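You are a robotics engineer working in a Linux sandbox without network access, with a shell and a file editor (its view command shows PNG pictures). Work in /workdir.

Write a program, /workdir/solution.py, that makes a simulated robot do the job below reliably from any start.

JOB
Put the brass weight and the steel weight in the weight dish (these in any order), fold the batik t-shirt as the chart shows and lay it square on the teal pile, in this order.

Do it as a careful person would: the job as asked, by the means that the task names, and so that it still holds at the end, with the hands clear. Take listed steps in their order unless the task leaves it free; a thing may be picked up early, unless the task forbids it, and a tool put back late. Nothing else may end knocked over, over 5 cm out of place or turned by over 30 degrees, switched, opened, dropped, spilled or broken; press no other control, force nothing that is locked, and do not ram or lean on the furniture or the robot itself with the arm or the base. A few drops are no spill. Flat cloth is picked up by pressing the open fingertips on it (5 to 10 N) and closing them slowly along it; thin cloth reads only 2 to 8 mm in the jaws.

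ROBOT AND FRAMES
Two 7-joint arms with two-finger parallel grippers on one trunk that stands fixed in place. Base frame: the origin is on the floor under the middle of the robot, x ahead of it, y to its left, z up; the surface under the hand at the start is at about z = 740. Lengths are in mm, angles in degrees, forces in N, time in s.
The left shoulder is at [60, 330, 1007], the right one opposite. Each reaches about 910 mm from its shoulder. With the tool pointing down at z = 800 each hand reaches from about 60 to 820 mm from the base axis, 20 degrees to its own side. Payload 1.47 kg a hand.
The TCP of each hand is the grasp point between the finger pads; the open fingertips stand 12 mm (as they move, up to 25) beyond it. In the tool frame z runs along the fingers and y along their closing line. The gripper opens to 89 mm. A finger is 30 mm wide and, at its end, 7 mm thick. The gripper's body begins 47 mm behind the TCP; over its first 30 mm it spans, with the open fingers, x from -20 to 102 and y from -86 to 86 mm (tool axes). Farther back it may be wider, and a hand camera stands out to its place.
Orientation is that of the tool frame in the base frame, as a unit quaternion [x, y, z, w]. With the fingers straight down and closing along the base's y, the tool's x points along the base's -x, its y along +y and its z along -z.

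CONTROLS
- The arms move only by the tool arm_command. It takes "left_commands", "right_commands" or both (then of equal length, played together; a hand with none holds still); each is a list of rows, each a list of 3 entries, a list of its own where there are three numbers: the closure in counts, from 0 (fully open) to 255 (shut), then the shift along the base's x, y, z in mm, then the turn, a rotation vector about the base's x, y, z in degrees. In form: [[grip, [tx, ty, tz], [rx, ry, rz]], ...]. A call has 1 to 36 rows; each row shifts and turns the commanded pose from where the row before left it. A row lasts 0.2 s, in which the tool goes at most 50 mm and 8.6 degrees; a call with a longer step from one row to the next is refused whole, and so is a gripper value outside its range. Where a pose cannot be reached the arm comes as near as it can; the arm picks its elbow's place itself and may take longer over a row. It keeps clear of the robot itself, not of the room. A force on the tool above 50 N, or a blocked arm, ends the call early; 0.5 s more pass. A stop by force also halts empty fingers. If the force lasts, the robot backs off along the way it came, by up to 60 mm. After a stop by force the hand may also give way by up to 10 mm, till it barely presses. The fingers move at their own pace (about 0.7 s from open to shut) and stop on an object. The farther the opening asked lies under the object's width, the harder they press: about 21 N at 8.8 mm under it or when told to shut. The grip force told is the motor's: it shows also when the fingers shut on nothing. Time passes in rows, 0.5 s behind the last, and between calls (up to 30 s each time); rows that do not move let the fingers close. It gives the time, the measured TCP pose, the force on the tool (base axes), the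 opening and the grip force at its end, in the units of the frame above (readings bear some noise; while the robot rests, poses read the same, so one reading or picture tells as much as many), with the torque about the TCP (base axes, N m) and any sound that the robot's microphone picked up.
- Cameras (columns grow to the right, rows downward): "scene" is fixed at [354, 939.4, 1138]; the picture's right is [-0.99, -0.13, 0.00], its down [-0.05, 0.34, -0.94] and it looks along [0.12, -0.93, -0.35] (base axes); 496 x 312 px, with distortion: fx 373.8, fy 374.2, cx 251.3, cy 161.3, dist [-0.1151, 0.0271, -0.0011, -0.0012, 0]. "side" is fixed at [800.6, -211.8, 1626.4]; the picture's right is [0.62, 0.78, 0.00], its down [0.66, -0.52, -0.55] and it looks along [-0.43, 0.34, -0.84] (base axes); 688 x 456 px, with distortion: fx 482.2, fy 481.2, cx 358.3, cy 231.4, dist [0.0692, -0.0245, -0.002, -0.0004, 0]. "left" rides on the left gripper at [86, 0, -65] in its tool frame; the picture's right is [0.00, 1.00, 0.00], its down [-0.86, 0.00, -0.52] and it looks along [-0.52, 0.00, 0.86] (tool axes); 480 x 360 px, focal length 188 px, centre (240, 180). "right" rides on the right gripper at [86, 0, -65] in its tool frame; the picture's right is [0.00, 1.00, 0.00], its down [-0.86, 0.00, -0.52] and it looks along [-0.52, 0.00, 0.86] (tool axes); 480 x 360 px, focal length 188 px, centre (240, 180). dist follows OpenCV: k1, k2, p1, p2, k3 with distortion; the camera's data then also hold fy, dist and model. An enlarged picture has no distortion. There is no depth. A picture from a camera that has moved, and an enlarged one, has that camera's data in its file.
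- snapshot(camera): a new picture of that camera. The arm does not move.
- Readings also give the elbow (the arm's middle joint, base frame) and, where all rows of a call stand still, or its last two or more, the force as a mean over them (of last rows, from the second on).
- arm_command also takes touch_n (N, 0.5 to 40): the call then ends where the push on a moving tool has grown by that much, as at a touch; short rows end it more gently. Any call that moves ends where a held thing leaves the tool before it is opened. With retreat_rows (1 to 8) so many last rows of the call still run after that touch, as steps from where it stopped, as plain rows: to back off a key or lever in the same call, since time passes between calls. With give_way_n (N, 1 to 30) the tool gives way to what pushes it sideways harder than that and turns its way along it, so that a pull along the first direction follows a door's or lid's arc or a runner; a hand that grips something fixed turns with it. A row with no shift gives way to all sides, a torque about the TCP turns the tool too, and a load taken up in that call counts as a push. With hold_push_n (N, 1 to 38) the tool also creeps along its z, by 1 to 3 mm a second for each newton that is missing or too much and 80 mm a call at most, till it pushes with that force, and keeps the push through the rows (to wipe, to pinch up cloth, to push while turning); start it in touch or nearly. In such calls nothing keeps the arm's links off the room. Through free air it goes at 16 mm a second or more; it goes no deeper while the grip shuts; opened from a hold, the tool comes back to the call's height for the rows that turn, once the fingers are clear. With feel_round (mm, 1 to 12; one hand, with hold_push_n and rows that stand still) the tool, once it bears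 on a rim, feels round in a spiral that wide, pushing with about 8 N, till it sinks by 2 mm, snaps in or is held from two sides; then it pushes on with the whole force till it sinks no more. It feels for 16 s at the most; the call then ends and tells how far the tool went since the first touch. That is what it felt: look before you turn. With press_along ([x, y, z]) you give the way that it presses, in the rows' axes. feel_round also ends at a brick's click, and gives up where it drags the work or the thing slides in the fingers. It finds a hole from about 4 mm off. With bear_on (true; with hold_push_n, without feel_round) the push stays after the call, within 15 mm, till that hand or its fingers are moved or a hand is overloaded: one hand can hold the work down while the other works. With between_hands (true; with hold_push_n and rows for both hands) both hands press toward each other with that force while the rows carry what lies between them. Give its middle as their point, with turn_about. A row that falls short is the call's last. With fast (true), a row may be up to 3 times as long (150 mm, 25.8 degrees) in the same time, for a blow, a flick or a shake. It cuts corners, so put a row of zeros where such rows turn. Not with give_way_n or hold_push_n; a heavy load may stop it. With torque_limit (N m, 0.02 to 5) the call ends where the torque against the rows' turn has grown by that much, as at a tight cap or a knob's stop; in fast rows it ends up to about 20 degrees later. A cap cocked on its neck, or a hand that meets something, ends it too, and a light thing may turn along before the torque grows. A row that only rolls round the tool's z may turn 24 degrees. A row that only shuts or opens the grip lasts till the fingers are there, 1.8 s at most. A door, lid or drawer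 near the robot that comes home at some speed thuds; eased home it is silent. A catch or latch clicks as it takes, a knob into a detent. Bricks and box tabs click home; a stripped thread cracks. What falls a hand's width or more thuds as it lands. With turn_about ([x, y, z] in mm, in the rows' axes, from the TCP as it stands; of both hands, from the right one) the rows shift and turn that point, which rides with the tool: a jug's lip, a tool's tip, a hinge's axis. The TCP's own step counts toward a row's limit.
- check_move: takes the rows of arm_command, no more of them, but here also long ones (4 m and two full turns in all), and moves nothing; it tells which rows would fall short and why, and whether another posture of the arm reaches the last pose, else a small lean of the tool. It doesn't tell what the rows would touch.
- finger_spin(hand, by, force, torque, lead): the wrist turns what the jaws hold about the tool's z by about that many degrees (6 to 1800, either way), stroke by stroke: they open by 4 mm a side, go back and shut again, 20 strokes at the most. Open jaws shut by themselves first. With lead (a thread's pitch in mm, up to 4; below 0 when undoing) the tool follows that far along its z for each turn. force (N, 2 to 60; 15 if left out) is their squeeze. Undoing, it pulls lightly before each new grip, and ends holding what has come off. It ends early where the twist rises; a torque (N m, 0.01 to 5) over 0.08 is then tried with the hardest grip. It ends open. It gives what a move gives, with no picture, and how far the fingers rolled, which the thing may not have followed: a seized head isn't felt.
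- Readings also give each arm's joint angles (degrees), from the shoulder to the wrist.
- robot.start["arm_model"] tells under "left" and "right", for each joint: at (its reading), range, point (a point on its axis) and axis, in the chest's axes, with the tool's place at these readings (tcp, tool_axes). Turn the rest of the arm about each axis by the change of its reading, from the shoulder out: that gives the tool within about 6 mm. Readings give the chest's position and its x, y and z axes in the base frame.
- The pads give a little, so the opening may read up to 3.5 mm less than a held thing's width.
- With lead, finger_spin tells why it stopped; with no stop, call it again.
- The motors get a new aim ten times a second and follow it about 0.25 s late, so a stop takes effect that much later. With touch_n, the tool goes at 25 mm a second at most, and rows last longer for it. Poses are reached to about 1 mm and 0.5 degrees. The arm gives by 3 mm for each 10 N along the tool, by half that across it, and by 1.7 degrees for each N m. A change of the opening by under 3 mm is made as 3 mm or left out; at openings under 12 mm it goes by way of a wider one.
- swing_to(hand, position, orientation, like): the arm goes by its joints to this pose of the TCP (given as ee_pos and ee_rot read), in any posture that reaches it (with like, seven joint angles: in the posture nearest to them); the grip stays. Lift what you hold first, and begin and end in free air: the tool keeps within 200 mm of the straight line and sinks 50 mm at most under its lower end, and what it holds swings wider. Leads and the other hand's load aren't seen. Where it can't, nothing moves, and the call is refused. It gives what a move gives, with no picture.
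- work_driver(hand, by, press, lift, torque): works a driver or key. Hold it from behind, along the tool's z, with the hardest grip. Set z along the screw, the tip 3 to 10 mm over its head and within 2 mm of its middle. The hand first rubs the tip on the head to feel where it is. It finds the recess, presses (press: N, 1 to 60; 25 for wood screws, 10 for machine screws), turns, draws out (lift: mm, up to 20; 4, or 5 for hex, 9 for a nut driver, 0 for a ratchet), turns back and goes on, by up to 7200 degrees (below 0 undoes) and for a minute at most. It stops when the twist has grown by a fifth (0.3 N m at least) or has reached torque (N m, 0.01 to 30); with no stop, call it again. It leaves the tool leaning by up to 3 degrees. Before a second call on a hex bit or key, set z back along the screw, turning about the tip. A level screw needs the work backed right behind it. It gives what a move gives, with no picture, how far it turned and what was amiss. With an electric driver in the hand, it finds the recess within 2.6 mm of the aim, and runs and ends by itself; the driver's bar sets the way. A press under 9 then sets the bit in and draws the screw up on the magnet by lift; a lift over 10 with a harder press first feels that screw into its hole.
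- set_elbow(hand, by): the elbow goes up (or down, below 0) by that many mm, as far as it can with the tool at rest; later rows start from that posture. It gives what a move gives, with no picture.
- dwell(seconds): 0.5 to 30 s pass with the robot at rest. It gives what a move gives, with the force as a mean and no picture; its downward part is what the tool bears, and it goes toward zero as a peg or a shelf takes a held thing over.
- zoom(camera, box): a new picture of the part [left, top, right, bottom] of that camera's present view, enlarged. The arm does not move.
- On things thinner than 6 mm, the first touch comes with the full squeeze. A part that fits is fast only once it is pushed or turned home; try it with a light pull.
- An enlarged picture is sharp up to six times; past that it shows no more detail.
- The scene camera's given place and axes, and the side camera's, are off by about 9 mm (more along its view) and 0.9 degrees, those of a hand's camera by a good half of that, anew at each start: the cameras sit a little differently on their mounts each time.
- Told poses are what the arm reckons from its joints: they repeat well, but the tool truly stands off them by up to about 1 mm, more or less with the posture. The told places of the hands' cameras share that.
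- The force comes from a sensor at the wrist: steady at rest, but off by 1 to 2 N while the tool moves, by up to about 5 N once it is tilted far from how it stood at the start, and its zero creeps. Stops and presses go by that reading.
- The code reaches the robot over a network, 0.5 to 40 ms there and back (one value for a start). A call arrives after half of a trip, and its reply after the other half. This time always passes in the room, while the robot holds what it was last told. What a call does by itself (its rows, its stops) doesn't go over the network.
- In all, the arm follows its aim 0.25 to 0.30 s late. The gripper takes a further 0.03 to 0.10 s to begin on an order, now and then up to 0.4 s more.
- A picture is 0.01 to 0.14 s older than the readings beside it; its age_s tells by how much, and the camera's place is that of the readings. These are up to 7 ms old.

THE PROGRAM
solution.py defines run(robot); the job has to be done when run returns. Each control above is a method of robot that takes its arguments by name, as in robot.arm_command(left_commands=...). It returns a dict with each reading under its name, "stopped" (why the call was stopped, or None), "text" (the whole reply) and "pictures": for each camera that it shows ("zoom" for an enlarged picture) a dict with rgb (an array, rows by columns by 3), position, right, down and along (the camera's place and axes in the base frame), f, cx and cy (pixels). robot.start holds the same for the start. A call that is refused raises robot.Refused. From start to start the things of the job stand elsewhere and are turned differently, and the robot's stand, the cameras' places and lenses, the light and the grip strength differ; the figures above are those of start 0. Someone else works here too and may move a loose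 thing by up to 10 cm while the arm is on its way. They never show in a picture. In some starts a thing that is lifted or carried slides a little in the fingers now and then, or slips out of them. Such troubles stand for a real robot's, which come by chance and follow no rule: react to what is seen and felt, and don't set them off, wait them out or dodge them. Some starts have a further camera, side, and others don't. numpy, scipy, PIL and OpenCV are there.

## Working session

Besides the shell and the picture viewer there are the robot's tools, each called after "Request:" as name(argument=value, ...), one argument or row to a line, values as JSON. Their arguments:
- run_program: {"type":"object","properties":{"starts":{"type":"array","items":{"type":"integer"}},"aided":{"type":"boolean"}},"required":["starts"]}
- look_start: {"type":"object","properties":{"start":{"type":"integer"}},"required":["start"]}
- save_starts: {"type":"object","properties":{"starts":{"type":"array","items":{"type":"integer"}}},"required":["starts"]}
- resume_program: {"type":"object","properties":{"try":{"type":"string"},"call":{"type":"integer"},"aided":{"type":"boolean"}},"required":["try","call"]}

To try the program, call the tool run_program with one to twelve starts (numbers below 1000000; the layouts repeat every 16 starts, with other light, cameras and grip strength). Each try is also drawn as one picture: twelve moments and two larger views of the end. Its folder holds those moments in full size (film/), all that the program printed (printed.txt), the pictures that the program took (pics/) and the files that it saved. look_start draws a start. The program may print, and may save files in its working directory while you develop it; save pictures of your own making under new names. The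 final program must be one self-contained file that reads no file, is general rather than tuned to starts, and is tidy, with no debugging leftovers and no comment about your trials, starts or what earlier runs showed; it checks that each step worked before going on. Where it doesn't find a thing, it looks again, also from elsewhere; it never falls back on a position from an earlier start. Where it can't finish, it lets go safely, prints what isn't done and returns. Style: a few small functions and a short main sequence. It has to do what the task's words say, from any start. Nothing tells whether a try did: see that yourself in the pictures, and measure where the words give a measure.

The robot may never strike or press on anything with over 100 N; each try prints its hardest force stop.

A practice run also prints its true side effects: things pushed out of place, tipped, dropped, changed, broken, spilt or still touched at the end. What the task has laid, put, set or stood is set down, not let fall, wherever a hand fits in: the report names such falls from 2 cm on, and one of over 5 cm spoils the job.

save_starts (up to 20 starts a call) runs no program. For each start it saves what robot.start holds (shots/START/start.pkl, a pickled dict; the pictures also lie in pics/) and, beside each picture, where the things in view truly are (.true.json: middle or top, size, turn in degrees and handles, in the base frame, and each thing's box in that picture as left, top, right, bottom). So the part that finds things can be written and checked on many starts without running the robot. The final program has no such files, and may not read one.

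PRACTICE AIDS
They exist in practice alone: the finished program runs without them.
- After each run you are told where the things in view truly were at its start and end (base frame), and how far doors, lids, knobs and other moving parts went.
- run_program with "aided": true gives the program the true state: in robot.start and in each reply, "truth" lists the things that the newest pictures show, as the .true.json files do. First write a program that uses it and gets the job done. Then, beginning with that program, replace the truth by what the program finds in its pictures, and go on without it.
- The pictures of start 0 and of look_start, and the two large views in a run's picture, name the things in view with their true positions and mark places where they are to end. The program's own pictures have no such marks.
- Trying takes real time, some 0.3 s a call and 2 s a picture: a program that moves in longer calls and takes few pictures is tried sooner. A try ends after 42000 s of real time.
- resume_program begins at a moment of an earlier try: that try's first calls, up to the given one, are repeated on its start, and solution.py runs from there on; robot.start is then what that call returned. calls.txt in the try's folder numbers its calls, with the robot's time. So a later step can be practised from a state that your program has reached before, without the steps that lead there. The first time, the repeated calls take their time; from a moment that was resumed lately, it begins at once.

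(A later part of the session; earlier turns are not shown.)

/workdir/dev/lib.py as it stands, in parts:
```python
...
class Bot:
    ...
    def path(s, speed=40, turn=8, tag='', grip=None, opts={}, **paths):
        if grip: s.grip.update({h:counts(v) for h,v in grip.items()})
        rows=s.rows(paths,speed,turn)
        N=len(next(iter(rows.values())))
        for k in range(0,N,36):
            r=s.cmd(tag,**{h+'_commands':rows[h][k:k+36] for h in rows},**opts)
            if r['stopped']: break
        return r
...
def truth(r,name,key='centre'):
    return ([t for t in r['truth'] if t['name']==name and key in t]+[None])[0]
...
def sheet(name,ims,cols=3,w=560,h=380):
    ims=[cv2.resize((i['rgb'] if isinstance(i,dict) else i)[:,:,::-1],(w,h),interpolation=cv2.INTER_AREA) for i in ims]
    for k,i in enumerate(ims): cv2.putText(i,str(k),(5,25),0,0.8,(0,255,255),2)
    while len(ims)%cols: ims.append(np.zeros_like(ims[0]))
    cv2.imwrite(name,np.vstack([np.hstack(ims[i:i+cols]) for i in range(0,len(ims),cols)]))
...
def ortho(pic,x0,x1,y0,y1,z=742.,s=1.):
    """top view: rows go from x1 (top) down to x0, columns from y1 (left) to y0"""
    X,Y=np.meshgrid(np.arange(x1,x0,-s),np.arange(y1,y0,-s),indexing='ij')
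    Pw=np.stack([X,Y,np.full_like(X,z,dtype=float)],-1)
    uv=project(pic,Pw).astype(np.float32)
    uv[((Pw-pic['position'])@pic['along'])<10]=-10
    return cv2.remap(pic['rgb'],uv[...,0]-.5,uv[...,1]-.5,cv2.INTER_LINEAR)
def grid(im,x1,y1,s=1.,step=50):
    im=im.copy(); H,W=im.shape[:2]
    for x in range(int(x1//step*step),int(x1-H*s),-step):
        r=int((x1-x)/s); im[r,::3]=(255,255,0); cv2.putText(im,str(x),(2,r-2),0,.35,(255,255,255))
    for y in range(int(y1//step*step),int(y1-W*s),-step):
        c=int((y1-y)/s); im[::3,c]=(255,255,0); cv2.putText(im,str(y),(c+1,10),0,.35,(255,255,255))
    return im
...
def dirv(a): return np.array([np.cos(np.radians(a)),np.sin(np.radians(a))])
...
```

View /tmp/a.png

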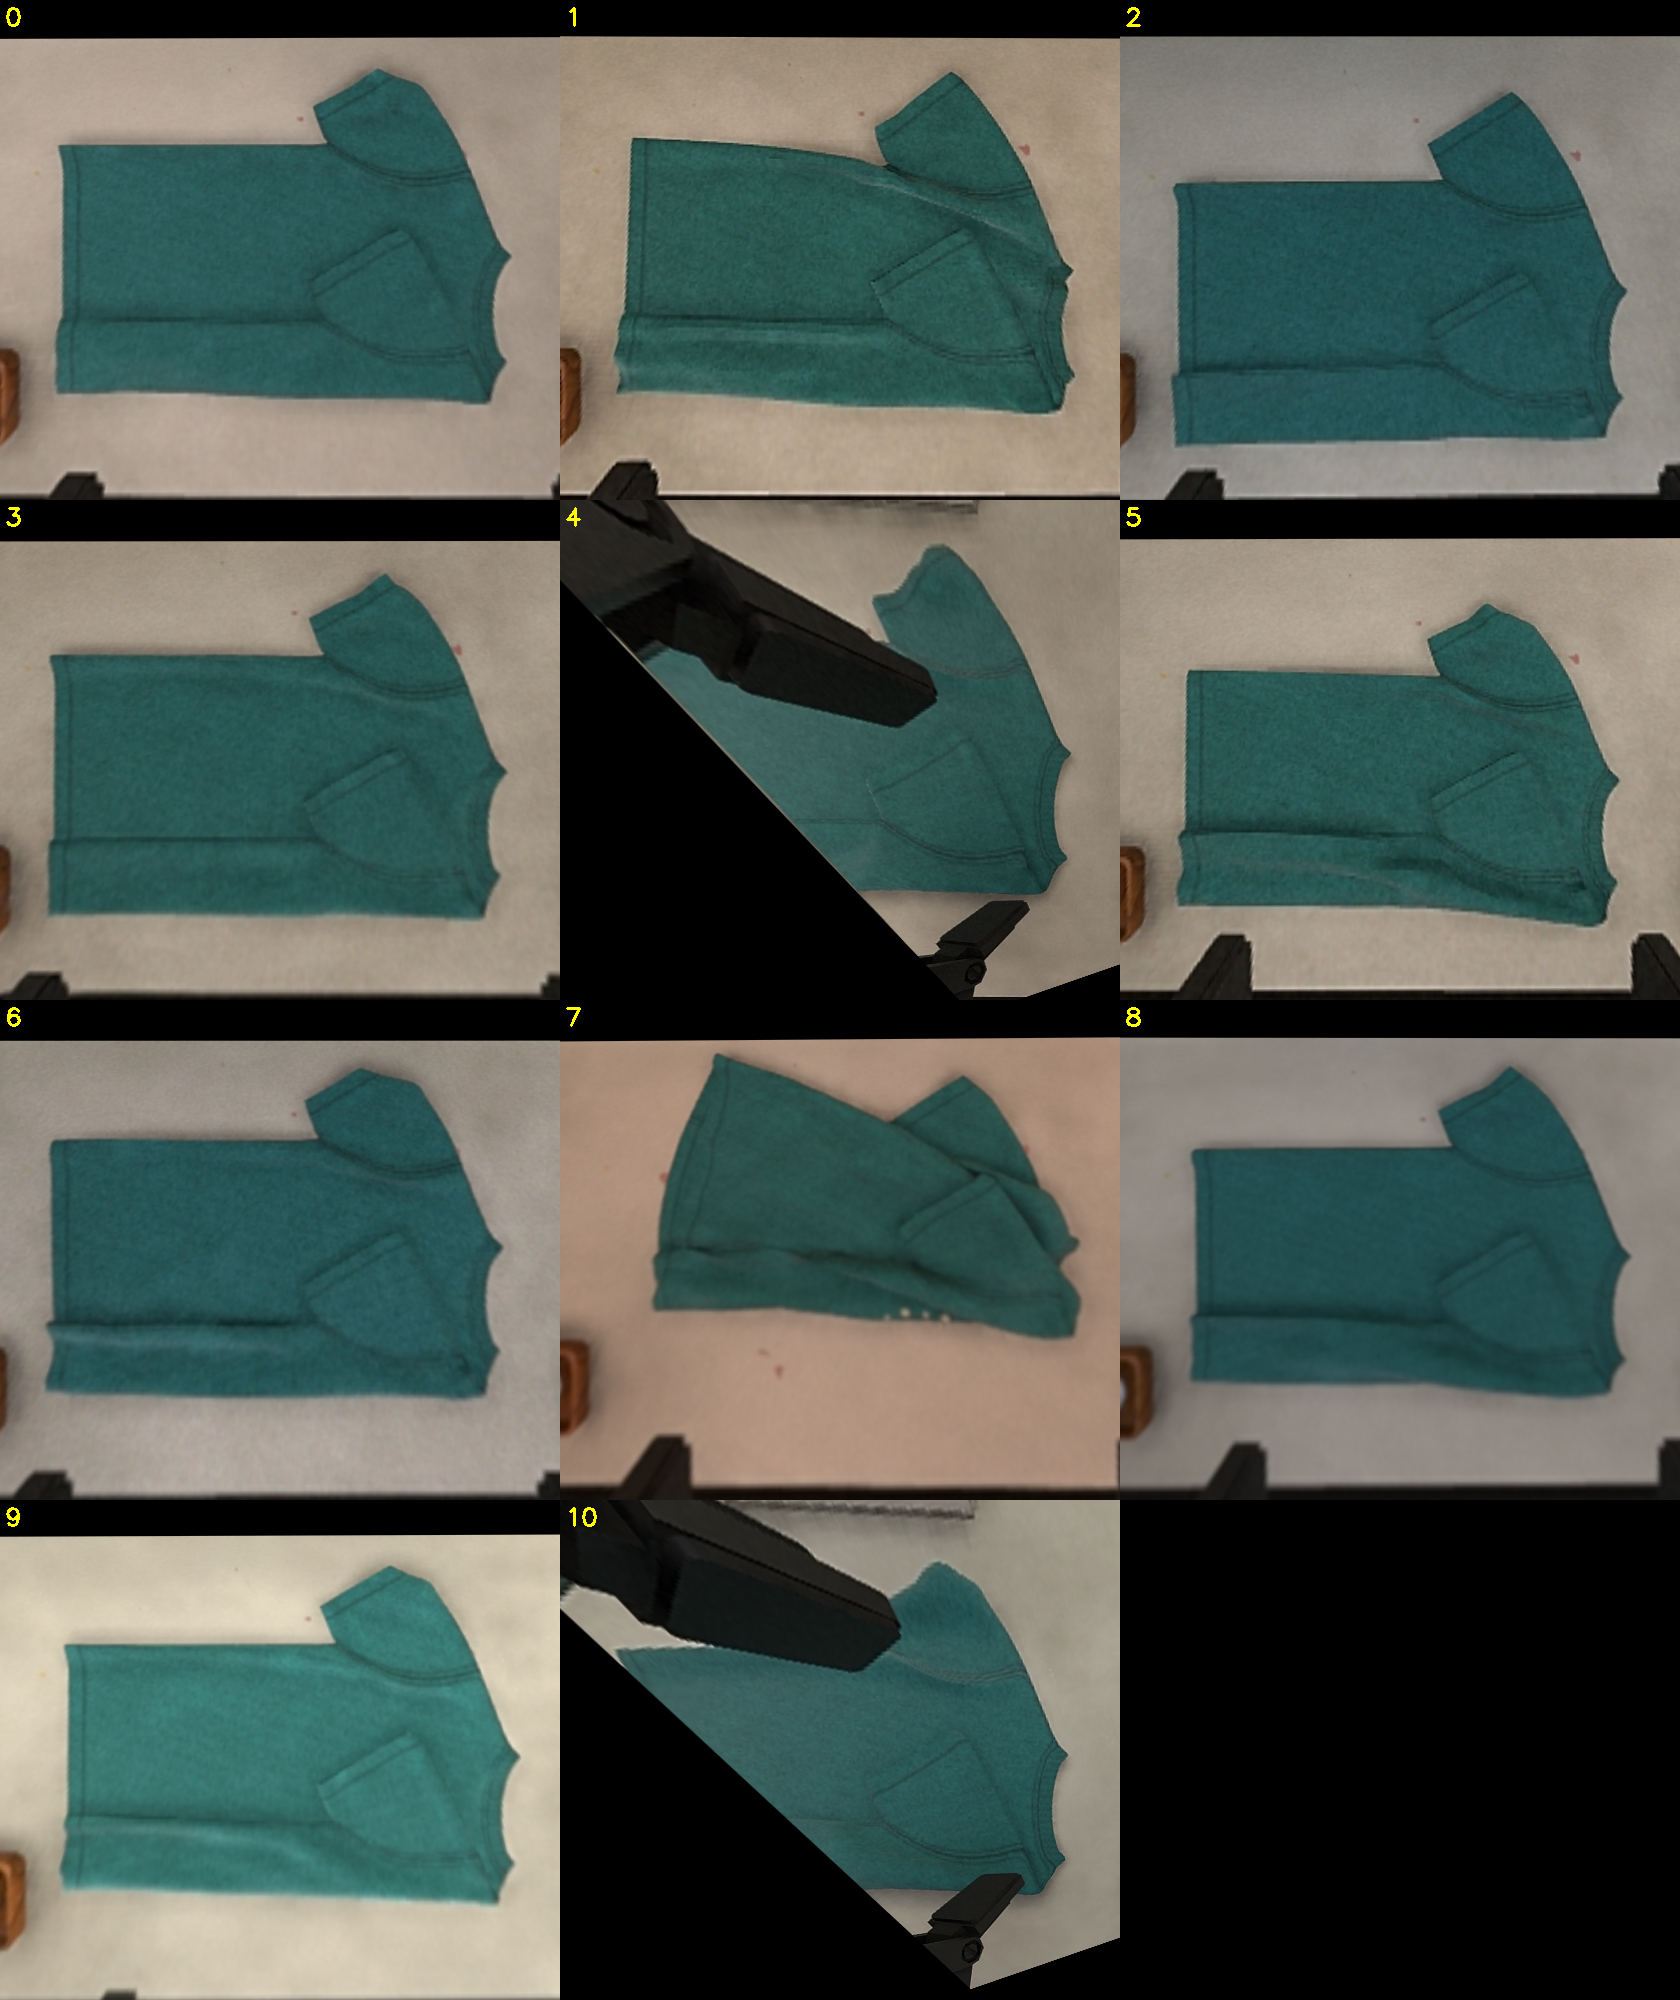

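View /tmp/b.png

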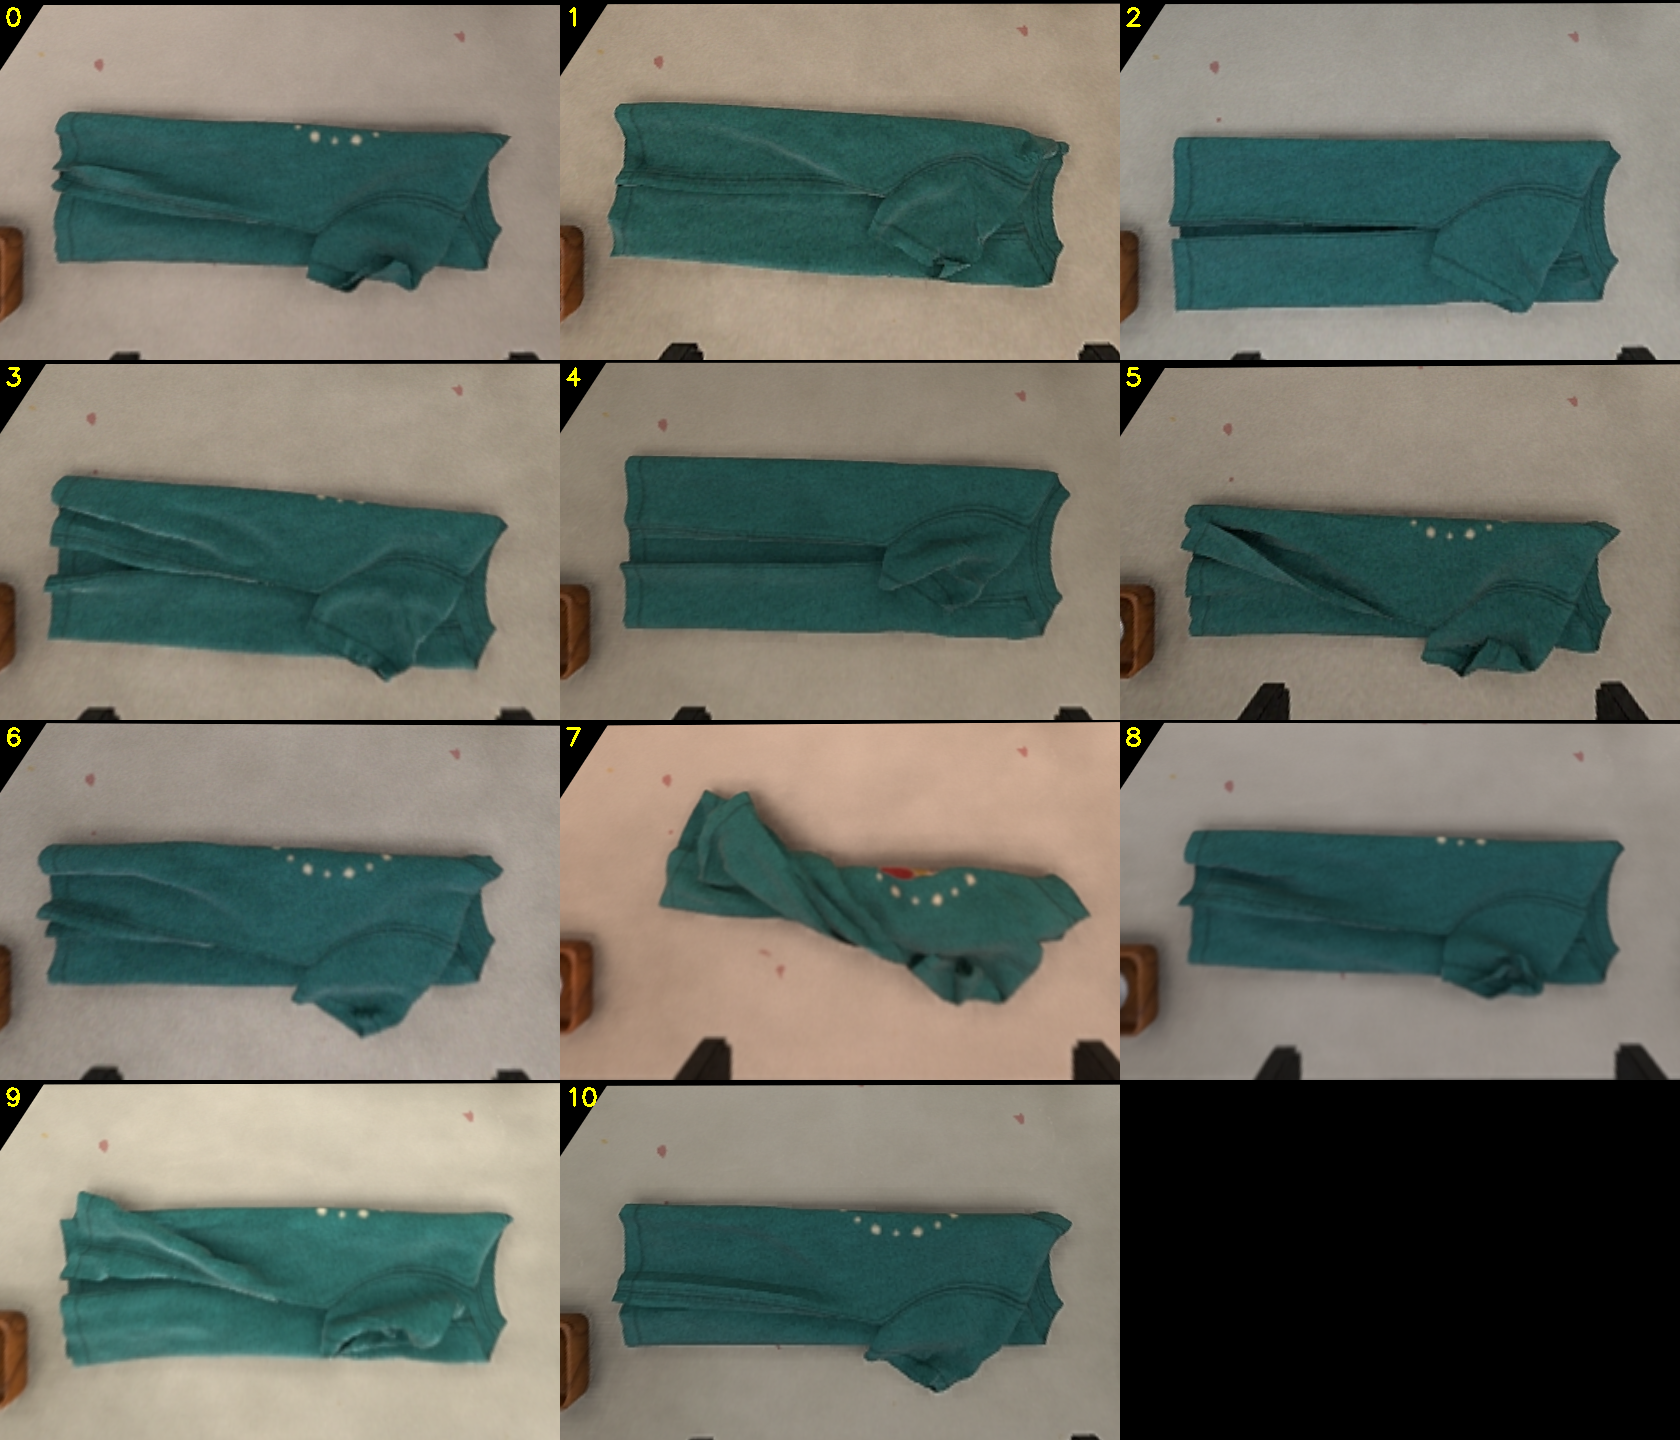

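```bash
cd /workdir
cp solution.py dev/exp009.py
cat runs/009_start32/log.txt | cut -c1-420 | tail -18; python3 -c "
import sys; sys.path.insert(0,'dev')
from lib import *
ims=pickle.load(open('runs/009_start32/ims.pkl','rb'))
sheet('/tmp/a.png',ims[:4]+ims[5:9]+[ims[9]],3,560,400)
cv2.imwrite('/tmp/b.png',np.vstack([grid(ortho(ims[4],200,620,-240,280,z=745,s=.5),620,280,.5),grid(ortho(ims[9],200,480,-240,280,z=748,s=.5),480,280,.5)])[:,:,::-1])
"; cat runs/009_start32/calls.txt | cut -c1-150 | tail -25
```

```text
[] t=30.1 real=134  | l [329.3 480.1 950.6 180.2  -0.    0.1] F[-0.7  0.1  0. ] o=32.5 | r [ 330.  -520.   949.8  140.     0.1   -0.1] F[-0.8 -0.1 -0.2] o=88.7
{'op': 32, 'lean0': 20, 'keep': 1, 'drag': 25, 'lean': 0, 'zr': 10, 'sweep': 1, 'op2': 30, 'off2': 4, 'lean2': 0, 'z2': 14, 'sw2': 1, 'arc': 0.8, 'kind': 'across', 'step': 11}
[] t=35.5 real=205  | l [241.9 110.4 745.9 179.7   0.1  -0. ] F[-0.7 -0.1 -0.1] o=32.5 | r [646.5 110.2 752.3 179.7  19.9  -0.1] F[-1.3  0.3 -0.2] o=32.0
[pinch] t=39.1 real=476  | l [243.2 109.8 742.4 179.5   0.1  -0.2] F[-0.3  0.3  6.9] o=4.1 | r [647.2 111.2 746.7 179.9  20.3   0.1] F[-0.9  0.6  6.4] o=2.7
[] t=45.5 real=855  | l [ 613.6  222.5 1083.    90.2   -0.2   -0. ] F[-0.5 -0.9 -0.1] o=4.1 | r [ 613.1 -182.3 1082.3   90.2    0.7  -19.2] F[-0.5  0.1 -0.9] o=2.7
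[] t=48.1 real=986  | l [484.5 222.5 950.   90.2   0.4  -0.1] F[ 0.3 -0.7 -0.4] o=4.1 | r [ 484.1 -181.4  954.7   89.8    0.2  -20.1] F[-0.6  0.4 -0.9] o=2.7
[] t=51.3 real=1133  | l [261.7 223.1 752.   89.8  -0.2   0.1] F[ 0.2  0.2 -0.1] o=4.1 | r [ 262.1 -181.5  756.4   90.1   -0.2  -20.1] F[ 0.  -0.1 -0.8] o=2.7
[grip] t=52.3 real=1170  | l [261.7 223.1 752.1  89.8  -0.2   0.1] F[0.  0.2 0.1] o=21.9 | r [ 262.4 -181.1  756.9   90.1   -0.2  -20.1] F[ 0.  -0.3 -0.4] o=21.9
[] t=55.8 real=1287  | l [219.6 221.6 830.3  90.2   0.2   0. ] F[-0.2  0.1 -0.2] o=21.9 | r [ 219.4 -181.1  835.3   90.1    0.3  -19.8] F[-0.7  0.1 -1.1] o=21.9
[] t=58.8 real=1297  | l [380.9 419.7 950.1 180.   -0.1   0.2] F[-0.1  0.  -0.3] o=21.9 | r [ 476.1  -19.6 1020.1  180.1    0.1   -0.2] F[-0.3  0.3 -0.5] o=88.7
{'name': 'batik t-shirt', 'centre': [369.0, 7.0, 744.0], 'corners': [[245.0, 236.0, 751.0], [254.0, -188.0, 745.0], [582.0, -104.0, 741.0], [500.0, 237.0, 742.0]], 'top_z': 759.0, 'own_corners': [[317.0, 239.0, 754.0], [500.0, 237.0, 742.0], [582.0, -104.0, 741.0], [404.0, -110.0, 749.0]], 'lies_open': 0.78, 'neck': [335.0, -193.0, 742.0]}
[] t=62.4 real=1324  | l [488.9 216.9 745.4  90.   -0.5  -0.2] F[ 0.  -0.2  0.3] o=29.9 | r [570.1 -97.3 746.2  89.9   0.2   0.2] F[-0.1  0.1 -0.3] o=29.6
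[pinch] t=65.4 real=1461  | l [488.3 215.7 741.4  89.7  -0.4  -0.2] F[-1.5  0.4  6.8] o=3.6 | r [571.8 -96.1 741.8  90.1   0.6   0.3] F[-1.5 -0.5  7.7] o=2.0
[] t=69.6 real=1651  | l [376.9 217.8 753.3  90.2   0.2   0.2] F[ 0.  -0.2  1. ] o=3.6 | r [285.4 -98.1 751.2  89.8  -0.5  -0.3] F[-0.5  0.2  0. ] o=2.0
[grip] t=70.7 real=1709  | l [376.8 217.8 753.4  90.2   0.2   0.2] F[ 0.2 -0.1  0.5] o=21.6 | r [285.3 -98.2 751.3  89.8  -0.5  -0.3] F[-0.6  0.   0.2] o=21.9
[] t=72.7 real=1766  | l [332.3 217.7 826.4  90.2  -0.    0.2] F[-0.5  0.1  0. ] o=21.6 | r [241.5 -96.8 825.7  89.8   0.1   0.1] F[-0.8  0.3 -0.4] o=21.9
[] t=75.7 real=1776  | l [381.1 420.1 949.8 179.9   0.3  -0.1] F[ 0.1 -0.1  0. ] o=21.6 | r [405.7 -20.2 950.7 180.2  -0.1  -0.1] F[-0.2  0.1  0.1] o=88.7
{'name': 'batik t-shirt', 'centre': [341.0, 9.0, 747.0], 'corners': [[256.0, 237.0, 751.0], [268.0, -186.0, 746.0], [419.0, -192.0, 747.0], [425.0, 239.0, 747.0]], 'top_z': 764.0, 'own_corners': [[328.0, 240.0, 753.0], [346.0, 239.0, 756.0], [258.0, -103.0, 760.0], [414.0, -105.0, 751.0]], 'lies_open': 0.48, 'neck': [349.0, -190.0, 742.0]}
16 30.1 s arm_command
17 35.5 s arm_command
18 39.1 s arm_command
19 39.1 s snapshot
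20 39.2 s snapshot
21 45.5 s arm_command
22 45.6 s snapshot
23 48.1 s arm_command
24 48.1 s snapshot
25 51.3 s arm_command
26 52.3 s arm_command
27 55.8 s arm_command
28 58.8 s arm_command
29 58.9 s snapshot
30 62.4 s arm_command
31 65.4 s arm_command
32 65.4 s snapshot
33 65.4 s snapshot
34 69.6 s arm_command
35 69.7 s snapshot
36 69.7 s snapshot
37 70.7 s arm_command
38 72.7 s arm_command
39 75.7 s arm_command
40 75.7 s snapshot
```

View /tmp/a.png

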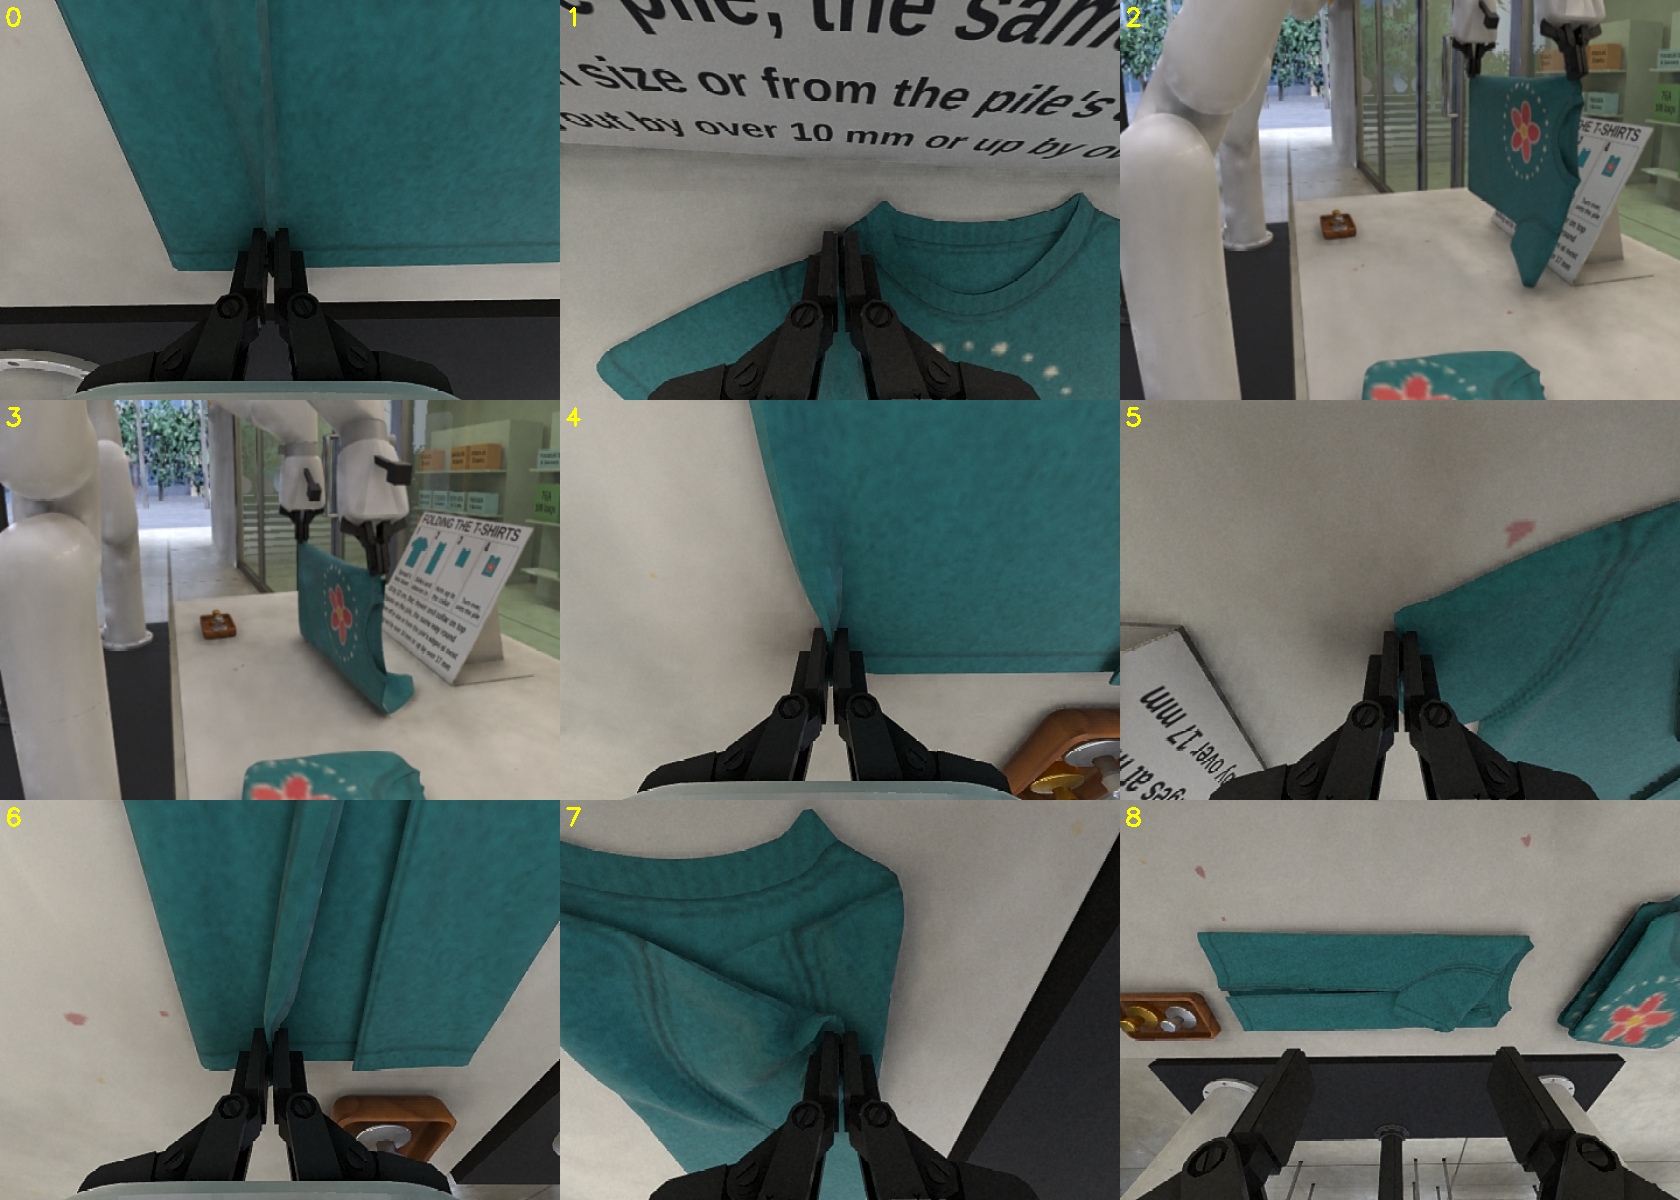

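View /tmp/b.png

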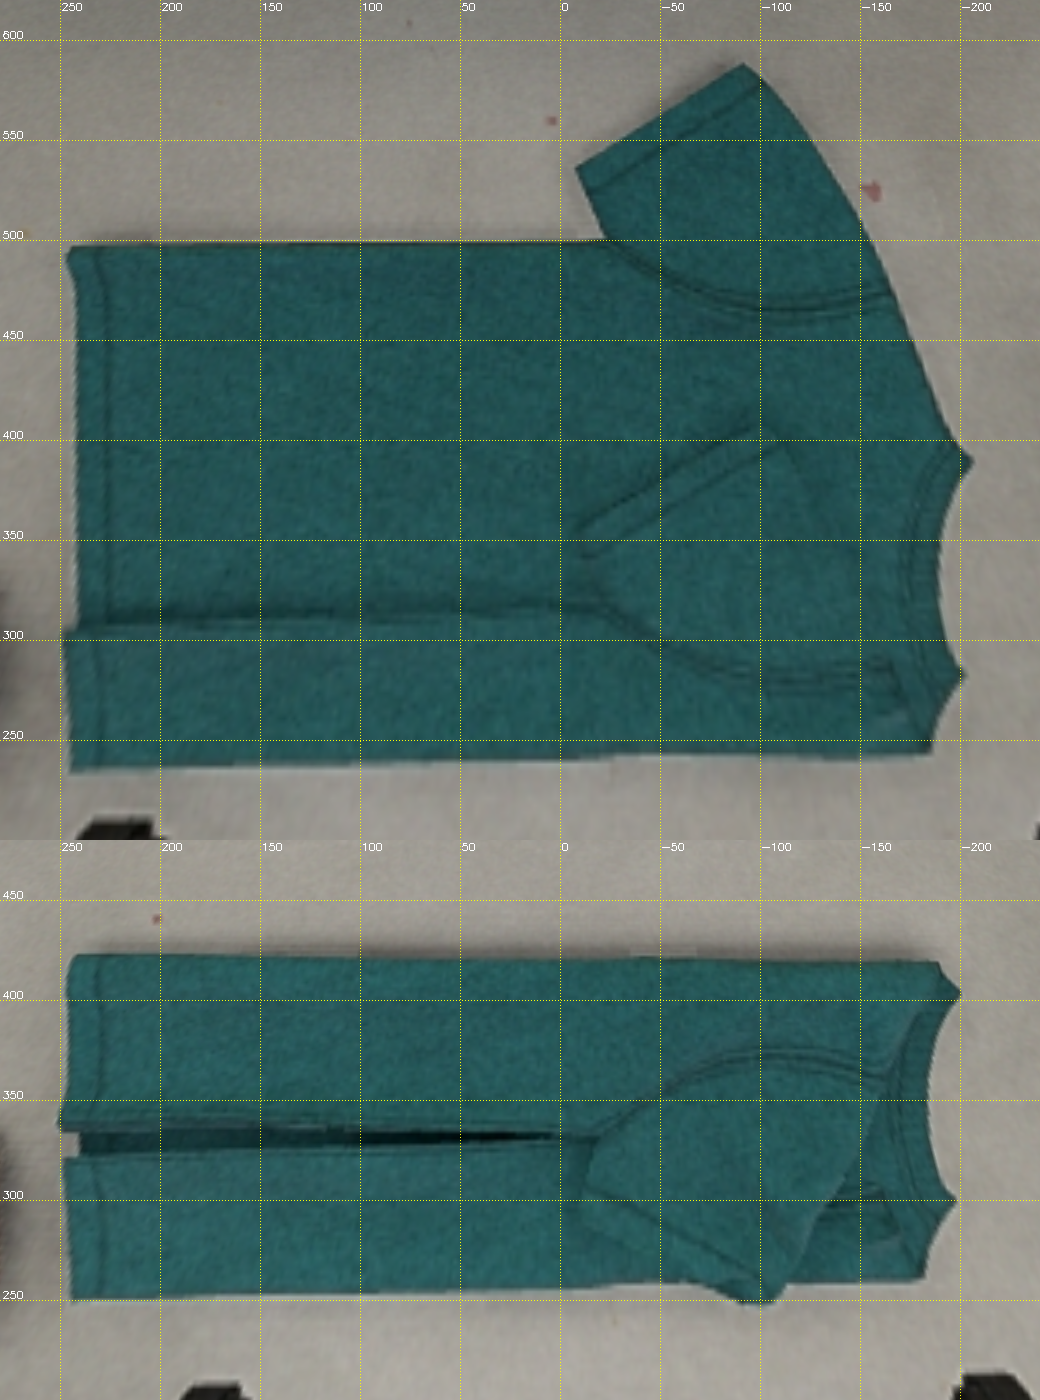

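```bash
cd /workdir
python3 -c "
import sys; sys.path.insert(0,'dev')
from lib import *
d=pickle.load(open('runs/007_start6/survey.pkl','rb'))
for h,p,pic in d['views']: print(h,p,[k for k in pic])
sheet('/tmp/a.png',[v[2] for v in d['views']],4,440,330)
for t in d['start']['truth']: print(t)
print({k:(v if k not in('pictures','truth','arm_model','text') else '') for k,v in d['start'].items()})
"
```

```text
left [ 419.7  200.  1059.9  269.9    0.     0.2] ['position', 'right', 'down', 'along', 'f', 'cx', 'cy', 'age_s', 'rgb']
right [ 420.2 -250.3 1059.8   90.     0.2   -0.2] ['position', 'right', 'down', 'along', 'f', 'cx', 'cy', 'age_s', 'rgb']
left [ 656.   104.7 1058.8  183.3   -0.1    0.2] ['position', 'right', 'down', 'along', 'f', 'cx', 'cy', 'age_s', 'rgb']
right [ 626.3 -430.4 1060.1  179.9   -0.2   -0.2] ['position', 'right', 'down', 'along', 'f', 'cx', 'cy', 'age_s', 'rgb']
left [ 629.5   17.1 1039.9  136.6    0.2   -0.2] ['position', 'right', 'down', 'along', 'f', 'cx', 'cy', 'age_s', 'rgb']
right [ 614.3 -458.2  995.8  127.2   -0.3   -0.1] ['position', 'right', 'down', 'along', 'f', 'cx', 'cy', 'age_s', 'rgb']
left [606.4 299.7 950.  180.    0.2  -0.3] ['position', 'right', 'down', 'along', 'f', 'cx', 'cy', 'age_s', 'rgb']
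right [ 666.  -150.8 1059.8  180.5   -0.     0.3] ['position', 'right', 'down', 'along', 'f', 'cx', 'cy', 'age_s', 'rgb']
left [505.6 300.5 899.5 180.   -0.1   0.2] ['position', 'right', 'down', 'along', 'f', 'cx', 'cy', 'age_s', 'rgb']
right [ 605.9   10.3 1020.7  270.    -0.1    0.2] ['position', 'right', 'down', 'along', 'f', 'cx', 'cy', 'age_s', 'rgb']
{'name': 'brass weight', 'centre': [469.0, 188.0, 758.0], 'size': [44.0, 44.0, 36.0], 'yaw': -91.0, 'tilt': 0, 'foot_top_z': [740.0, 776.0]}
{'name': 'weight dish', 'top': [440.0, 300.0, 745.0], 'size': [124.0, 70.0], 'yaw': -90.0}
{'name': 'steel weight', 'centre': [449.0, -236.0, 758.0], 'size': [44.0, 44.0, 36.0], 'yaw': -62.0, 'tilt': 0, 'foot_top_z': [740.0, 776.0]}
{'name': 'batik t-shirt', 'centre': [606.0, -30.0, 742.0], 'corners': [[375.0, 137.0, 742.0], [375.0, -196.0, 742.0], [721.0, -282.0, 743.0], [721.0, 223.0, 743.0]], 'top_z': 747.0, 'own_corners': [[375.0, 137.0, 742.0], [375.0, -196.0, 742.0], [721.0, -282.0, 743.0], [721.0, 223.0, 743.0]], 'lies_open': 1.0, 'neck': [809.0, -30.0, 742.0]}
{'name': 'weight dish', 'centre': [440.0, 300.0, 751.0], 'size': [140.0, 85.0, 22.0], 'yaw': -90.0, 'tilt': 0, 'foot_top_z': [740.0, 762.0]}
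{'name': 'folded batik t-shirt', 'centre': [537.0, -445.0, 771.0], 'size': [189.0, 229.0, 21.0], 'yaw': -73.0, 'tilt': 0, 'foot_top_z': [761.0, 782.0]}
{'name': 'folded batik t-shirt', 'centre': [546.0, -434.0, 750.0], 'size': [189.0, 229.0, 21.0], 'yaw': -75.0, 'tilt': 0, 'foot_top_z': [738.0, 762.0]}
{'stopped': None, 'text': '', 'time': 0.0, 'left_ee_pos': [470.6, 266.6, 1002.8], 'left_ee_rot': [-0.001, 1.0, 0.0, 0.001], 'left_force': [0.0, 0.0, 0.0], 'left_moment': [0.0, 0.0, 0.0], 'left_opening': 88.8, 'left_finger_force': 0.1, 'left_joint angles': [77.9, -25.9, -59.5, 122.4, -23.2, 72.8, -151.6], 'left_elbow': [82.1, 441.0, 1282.1], 'right_ee_pos': [438.8, -146.2, 987.2], 'right_ee_rot': [-0.001, 1.0, 0.0, 0.0], 'right_force': [0.0, 0.0, 0.0], 'right_moment': [0.0, 0.0, 0.0], 'right_opening': 88.8, 'right_finger_force': 0.1, 'right_joint angles': [83.6, -17.1, -52.6, 123.9, -14.7, 67.4, -142.1], 'right_elbow': [94.9, -390.0, 1296.0], 'chest position': [-0.0, -0.2, 1007.2], 'chest axes': [[1.0, 0.0004, 0.0], [-0.0004, 1.0, 0.0], [0.0, 0.0, 1.0]], 'truth': '', 'pictures': '', 'arm_model': ''}
```

View /tmp/a.png

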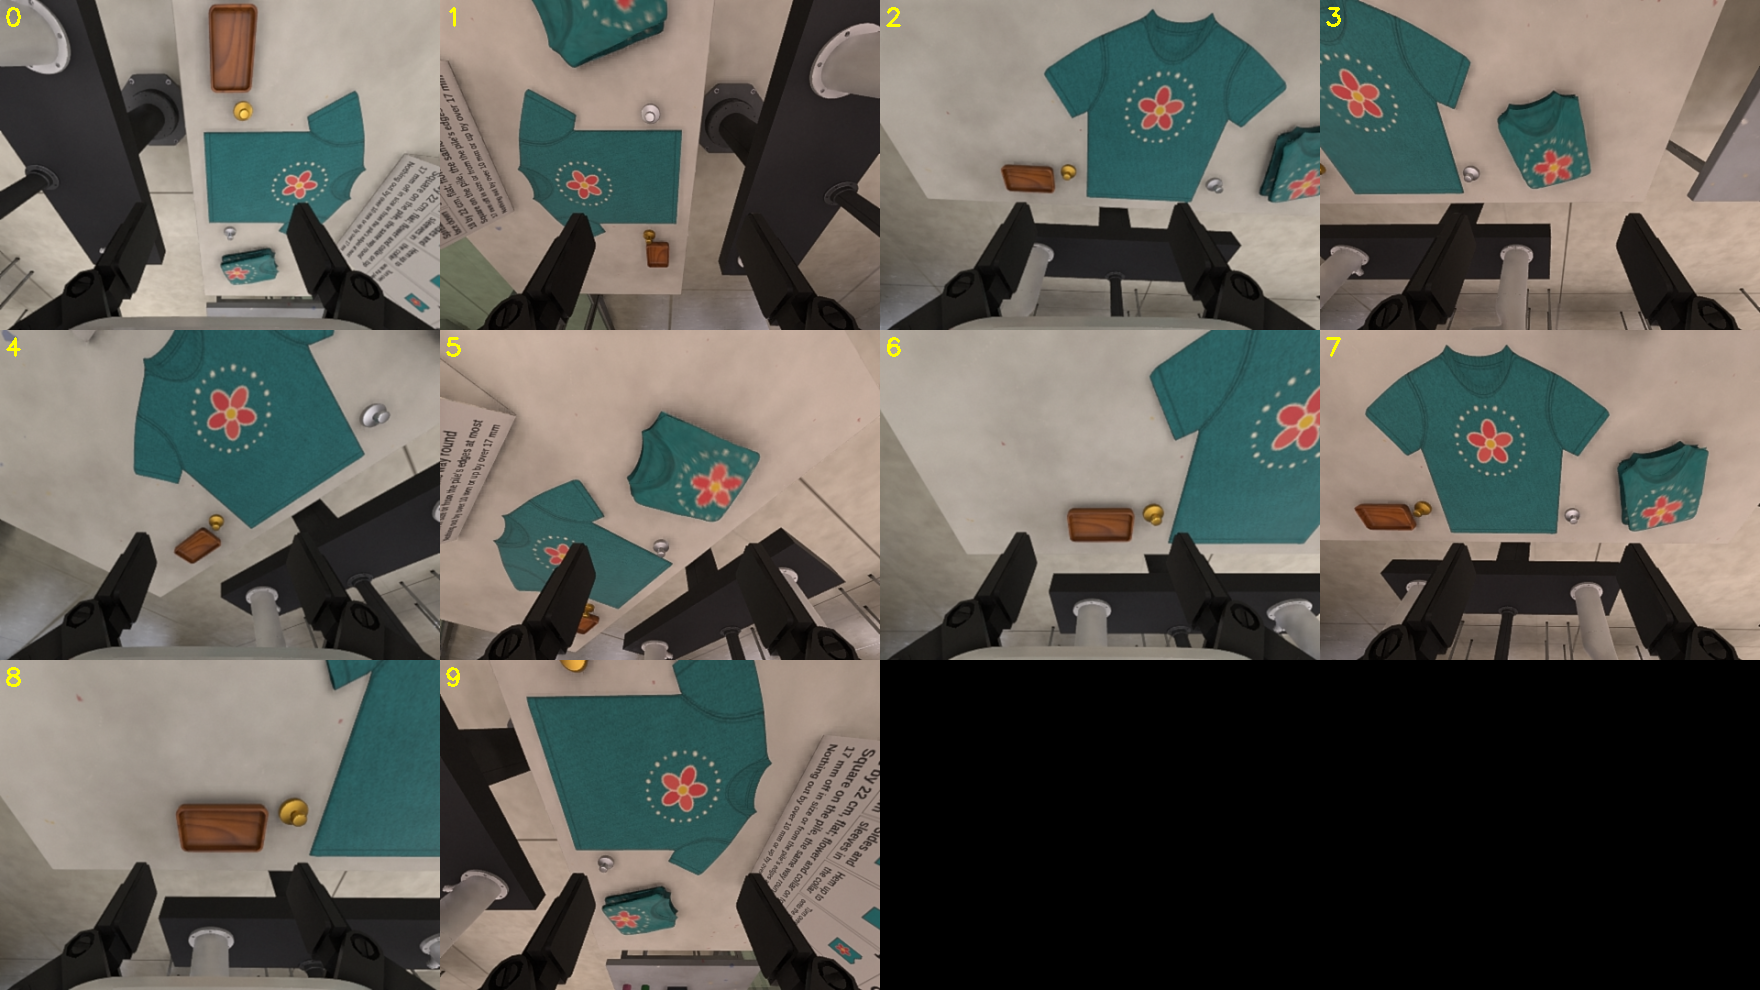

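```bash
cd /workdir && cat > /tmp/t1.py <<'E'
import sys; sys.path.insert(0,'dev')
from lib import *
ims=[]
for k in (0,1,6,9,12,14):
    d=pickle.load(open(f'runs/007_start{k}/survey.pkl','rb')); S=d['start']
    for name,vs in (('brass weight',(0,2,6,8)),('steel weight',(1,3,7,9))):
        w=truth(S,name)['centre']
        for v in vs:
            ims.append(ortho(d['views'][v][2],w[0]-50,w[0]+50,w[1]-50,w[1]+50,z=750,s=.5))
sheet('/tmp/a.png',ims,8,200,200)
ims=[]
for k in (0,1,6,9,12,14):
    d=pickle.load(open(f'runs/007_start{k}/survey.pkl','rb')); S=d['start']
    t=truth(S,'folded batik t-shirt'); w=t['centre']
    for v in (3,5):
        im=ortho(d['views'][v][2],w[0]-170,w[0]+170,w[1]-170,w[1]+170,z=775,s=.8).copy()
        for t in S['truth']:
          if t['name'].startswith('folded b'):
            a=dirv(t['yaw']); b=dirv(t['yaw']+90)
            q=[np.array(t['centre'][:2])+i*a*94.5+j*b*114.5 for i,j in((1,1),(1,-1),(-1,-1),(-1,1))]
            cv2.polylines(im,[np.int32([[(w[1]+170-p[1])/.8,(w[0]+170-p[0])/.8] for p in q])],True,(255,255,0) if t['centre'][2]>760 else (0,0,255))
        ims.append(im)
sheet('/tmp/b.png',ims,4,425,425)
E
python3 /tmp/t1.py
```

```text
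Traceback (most recent call last):
  File "/tmp/t1.py", line 14, in <module>
    t=truth(S,'folded batik t-shirt'); w=t['centre']
                                         ~^^^^^^^^^^
TypeError: 'NoneType' object is not subscriptable
```

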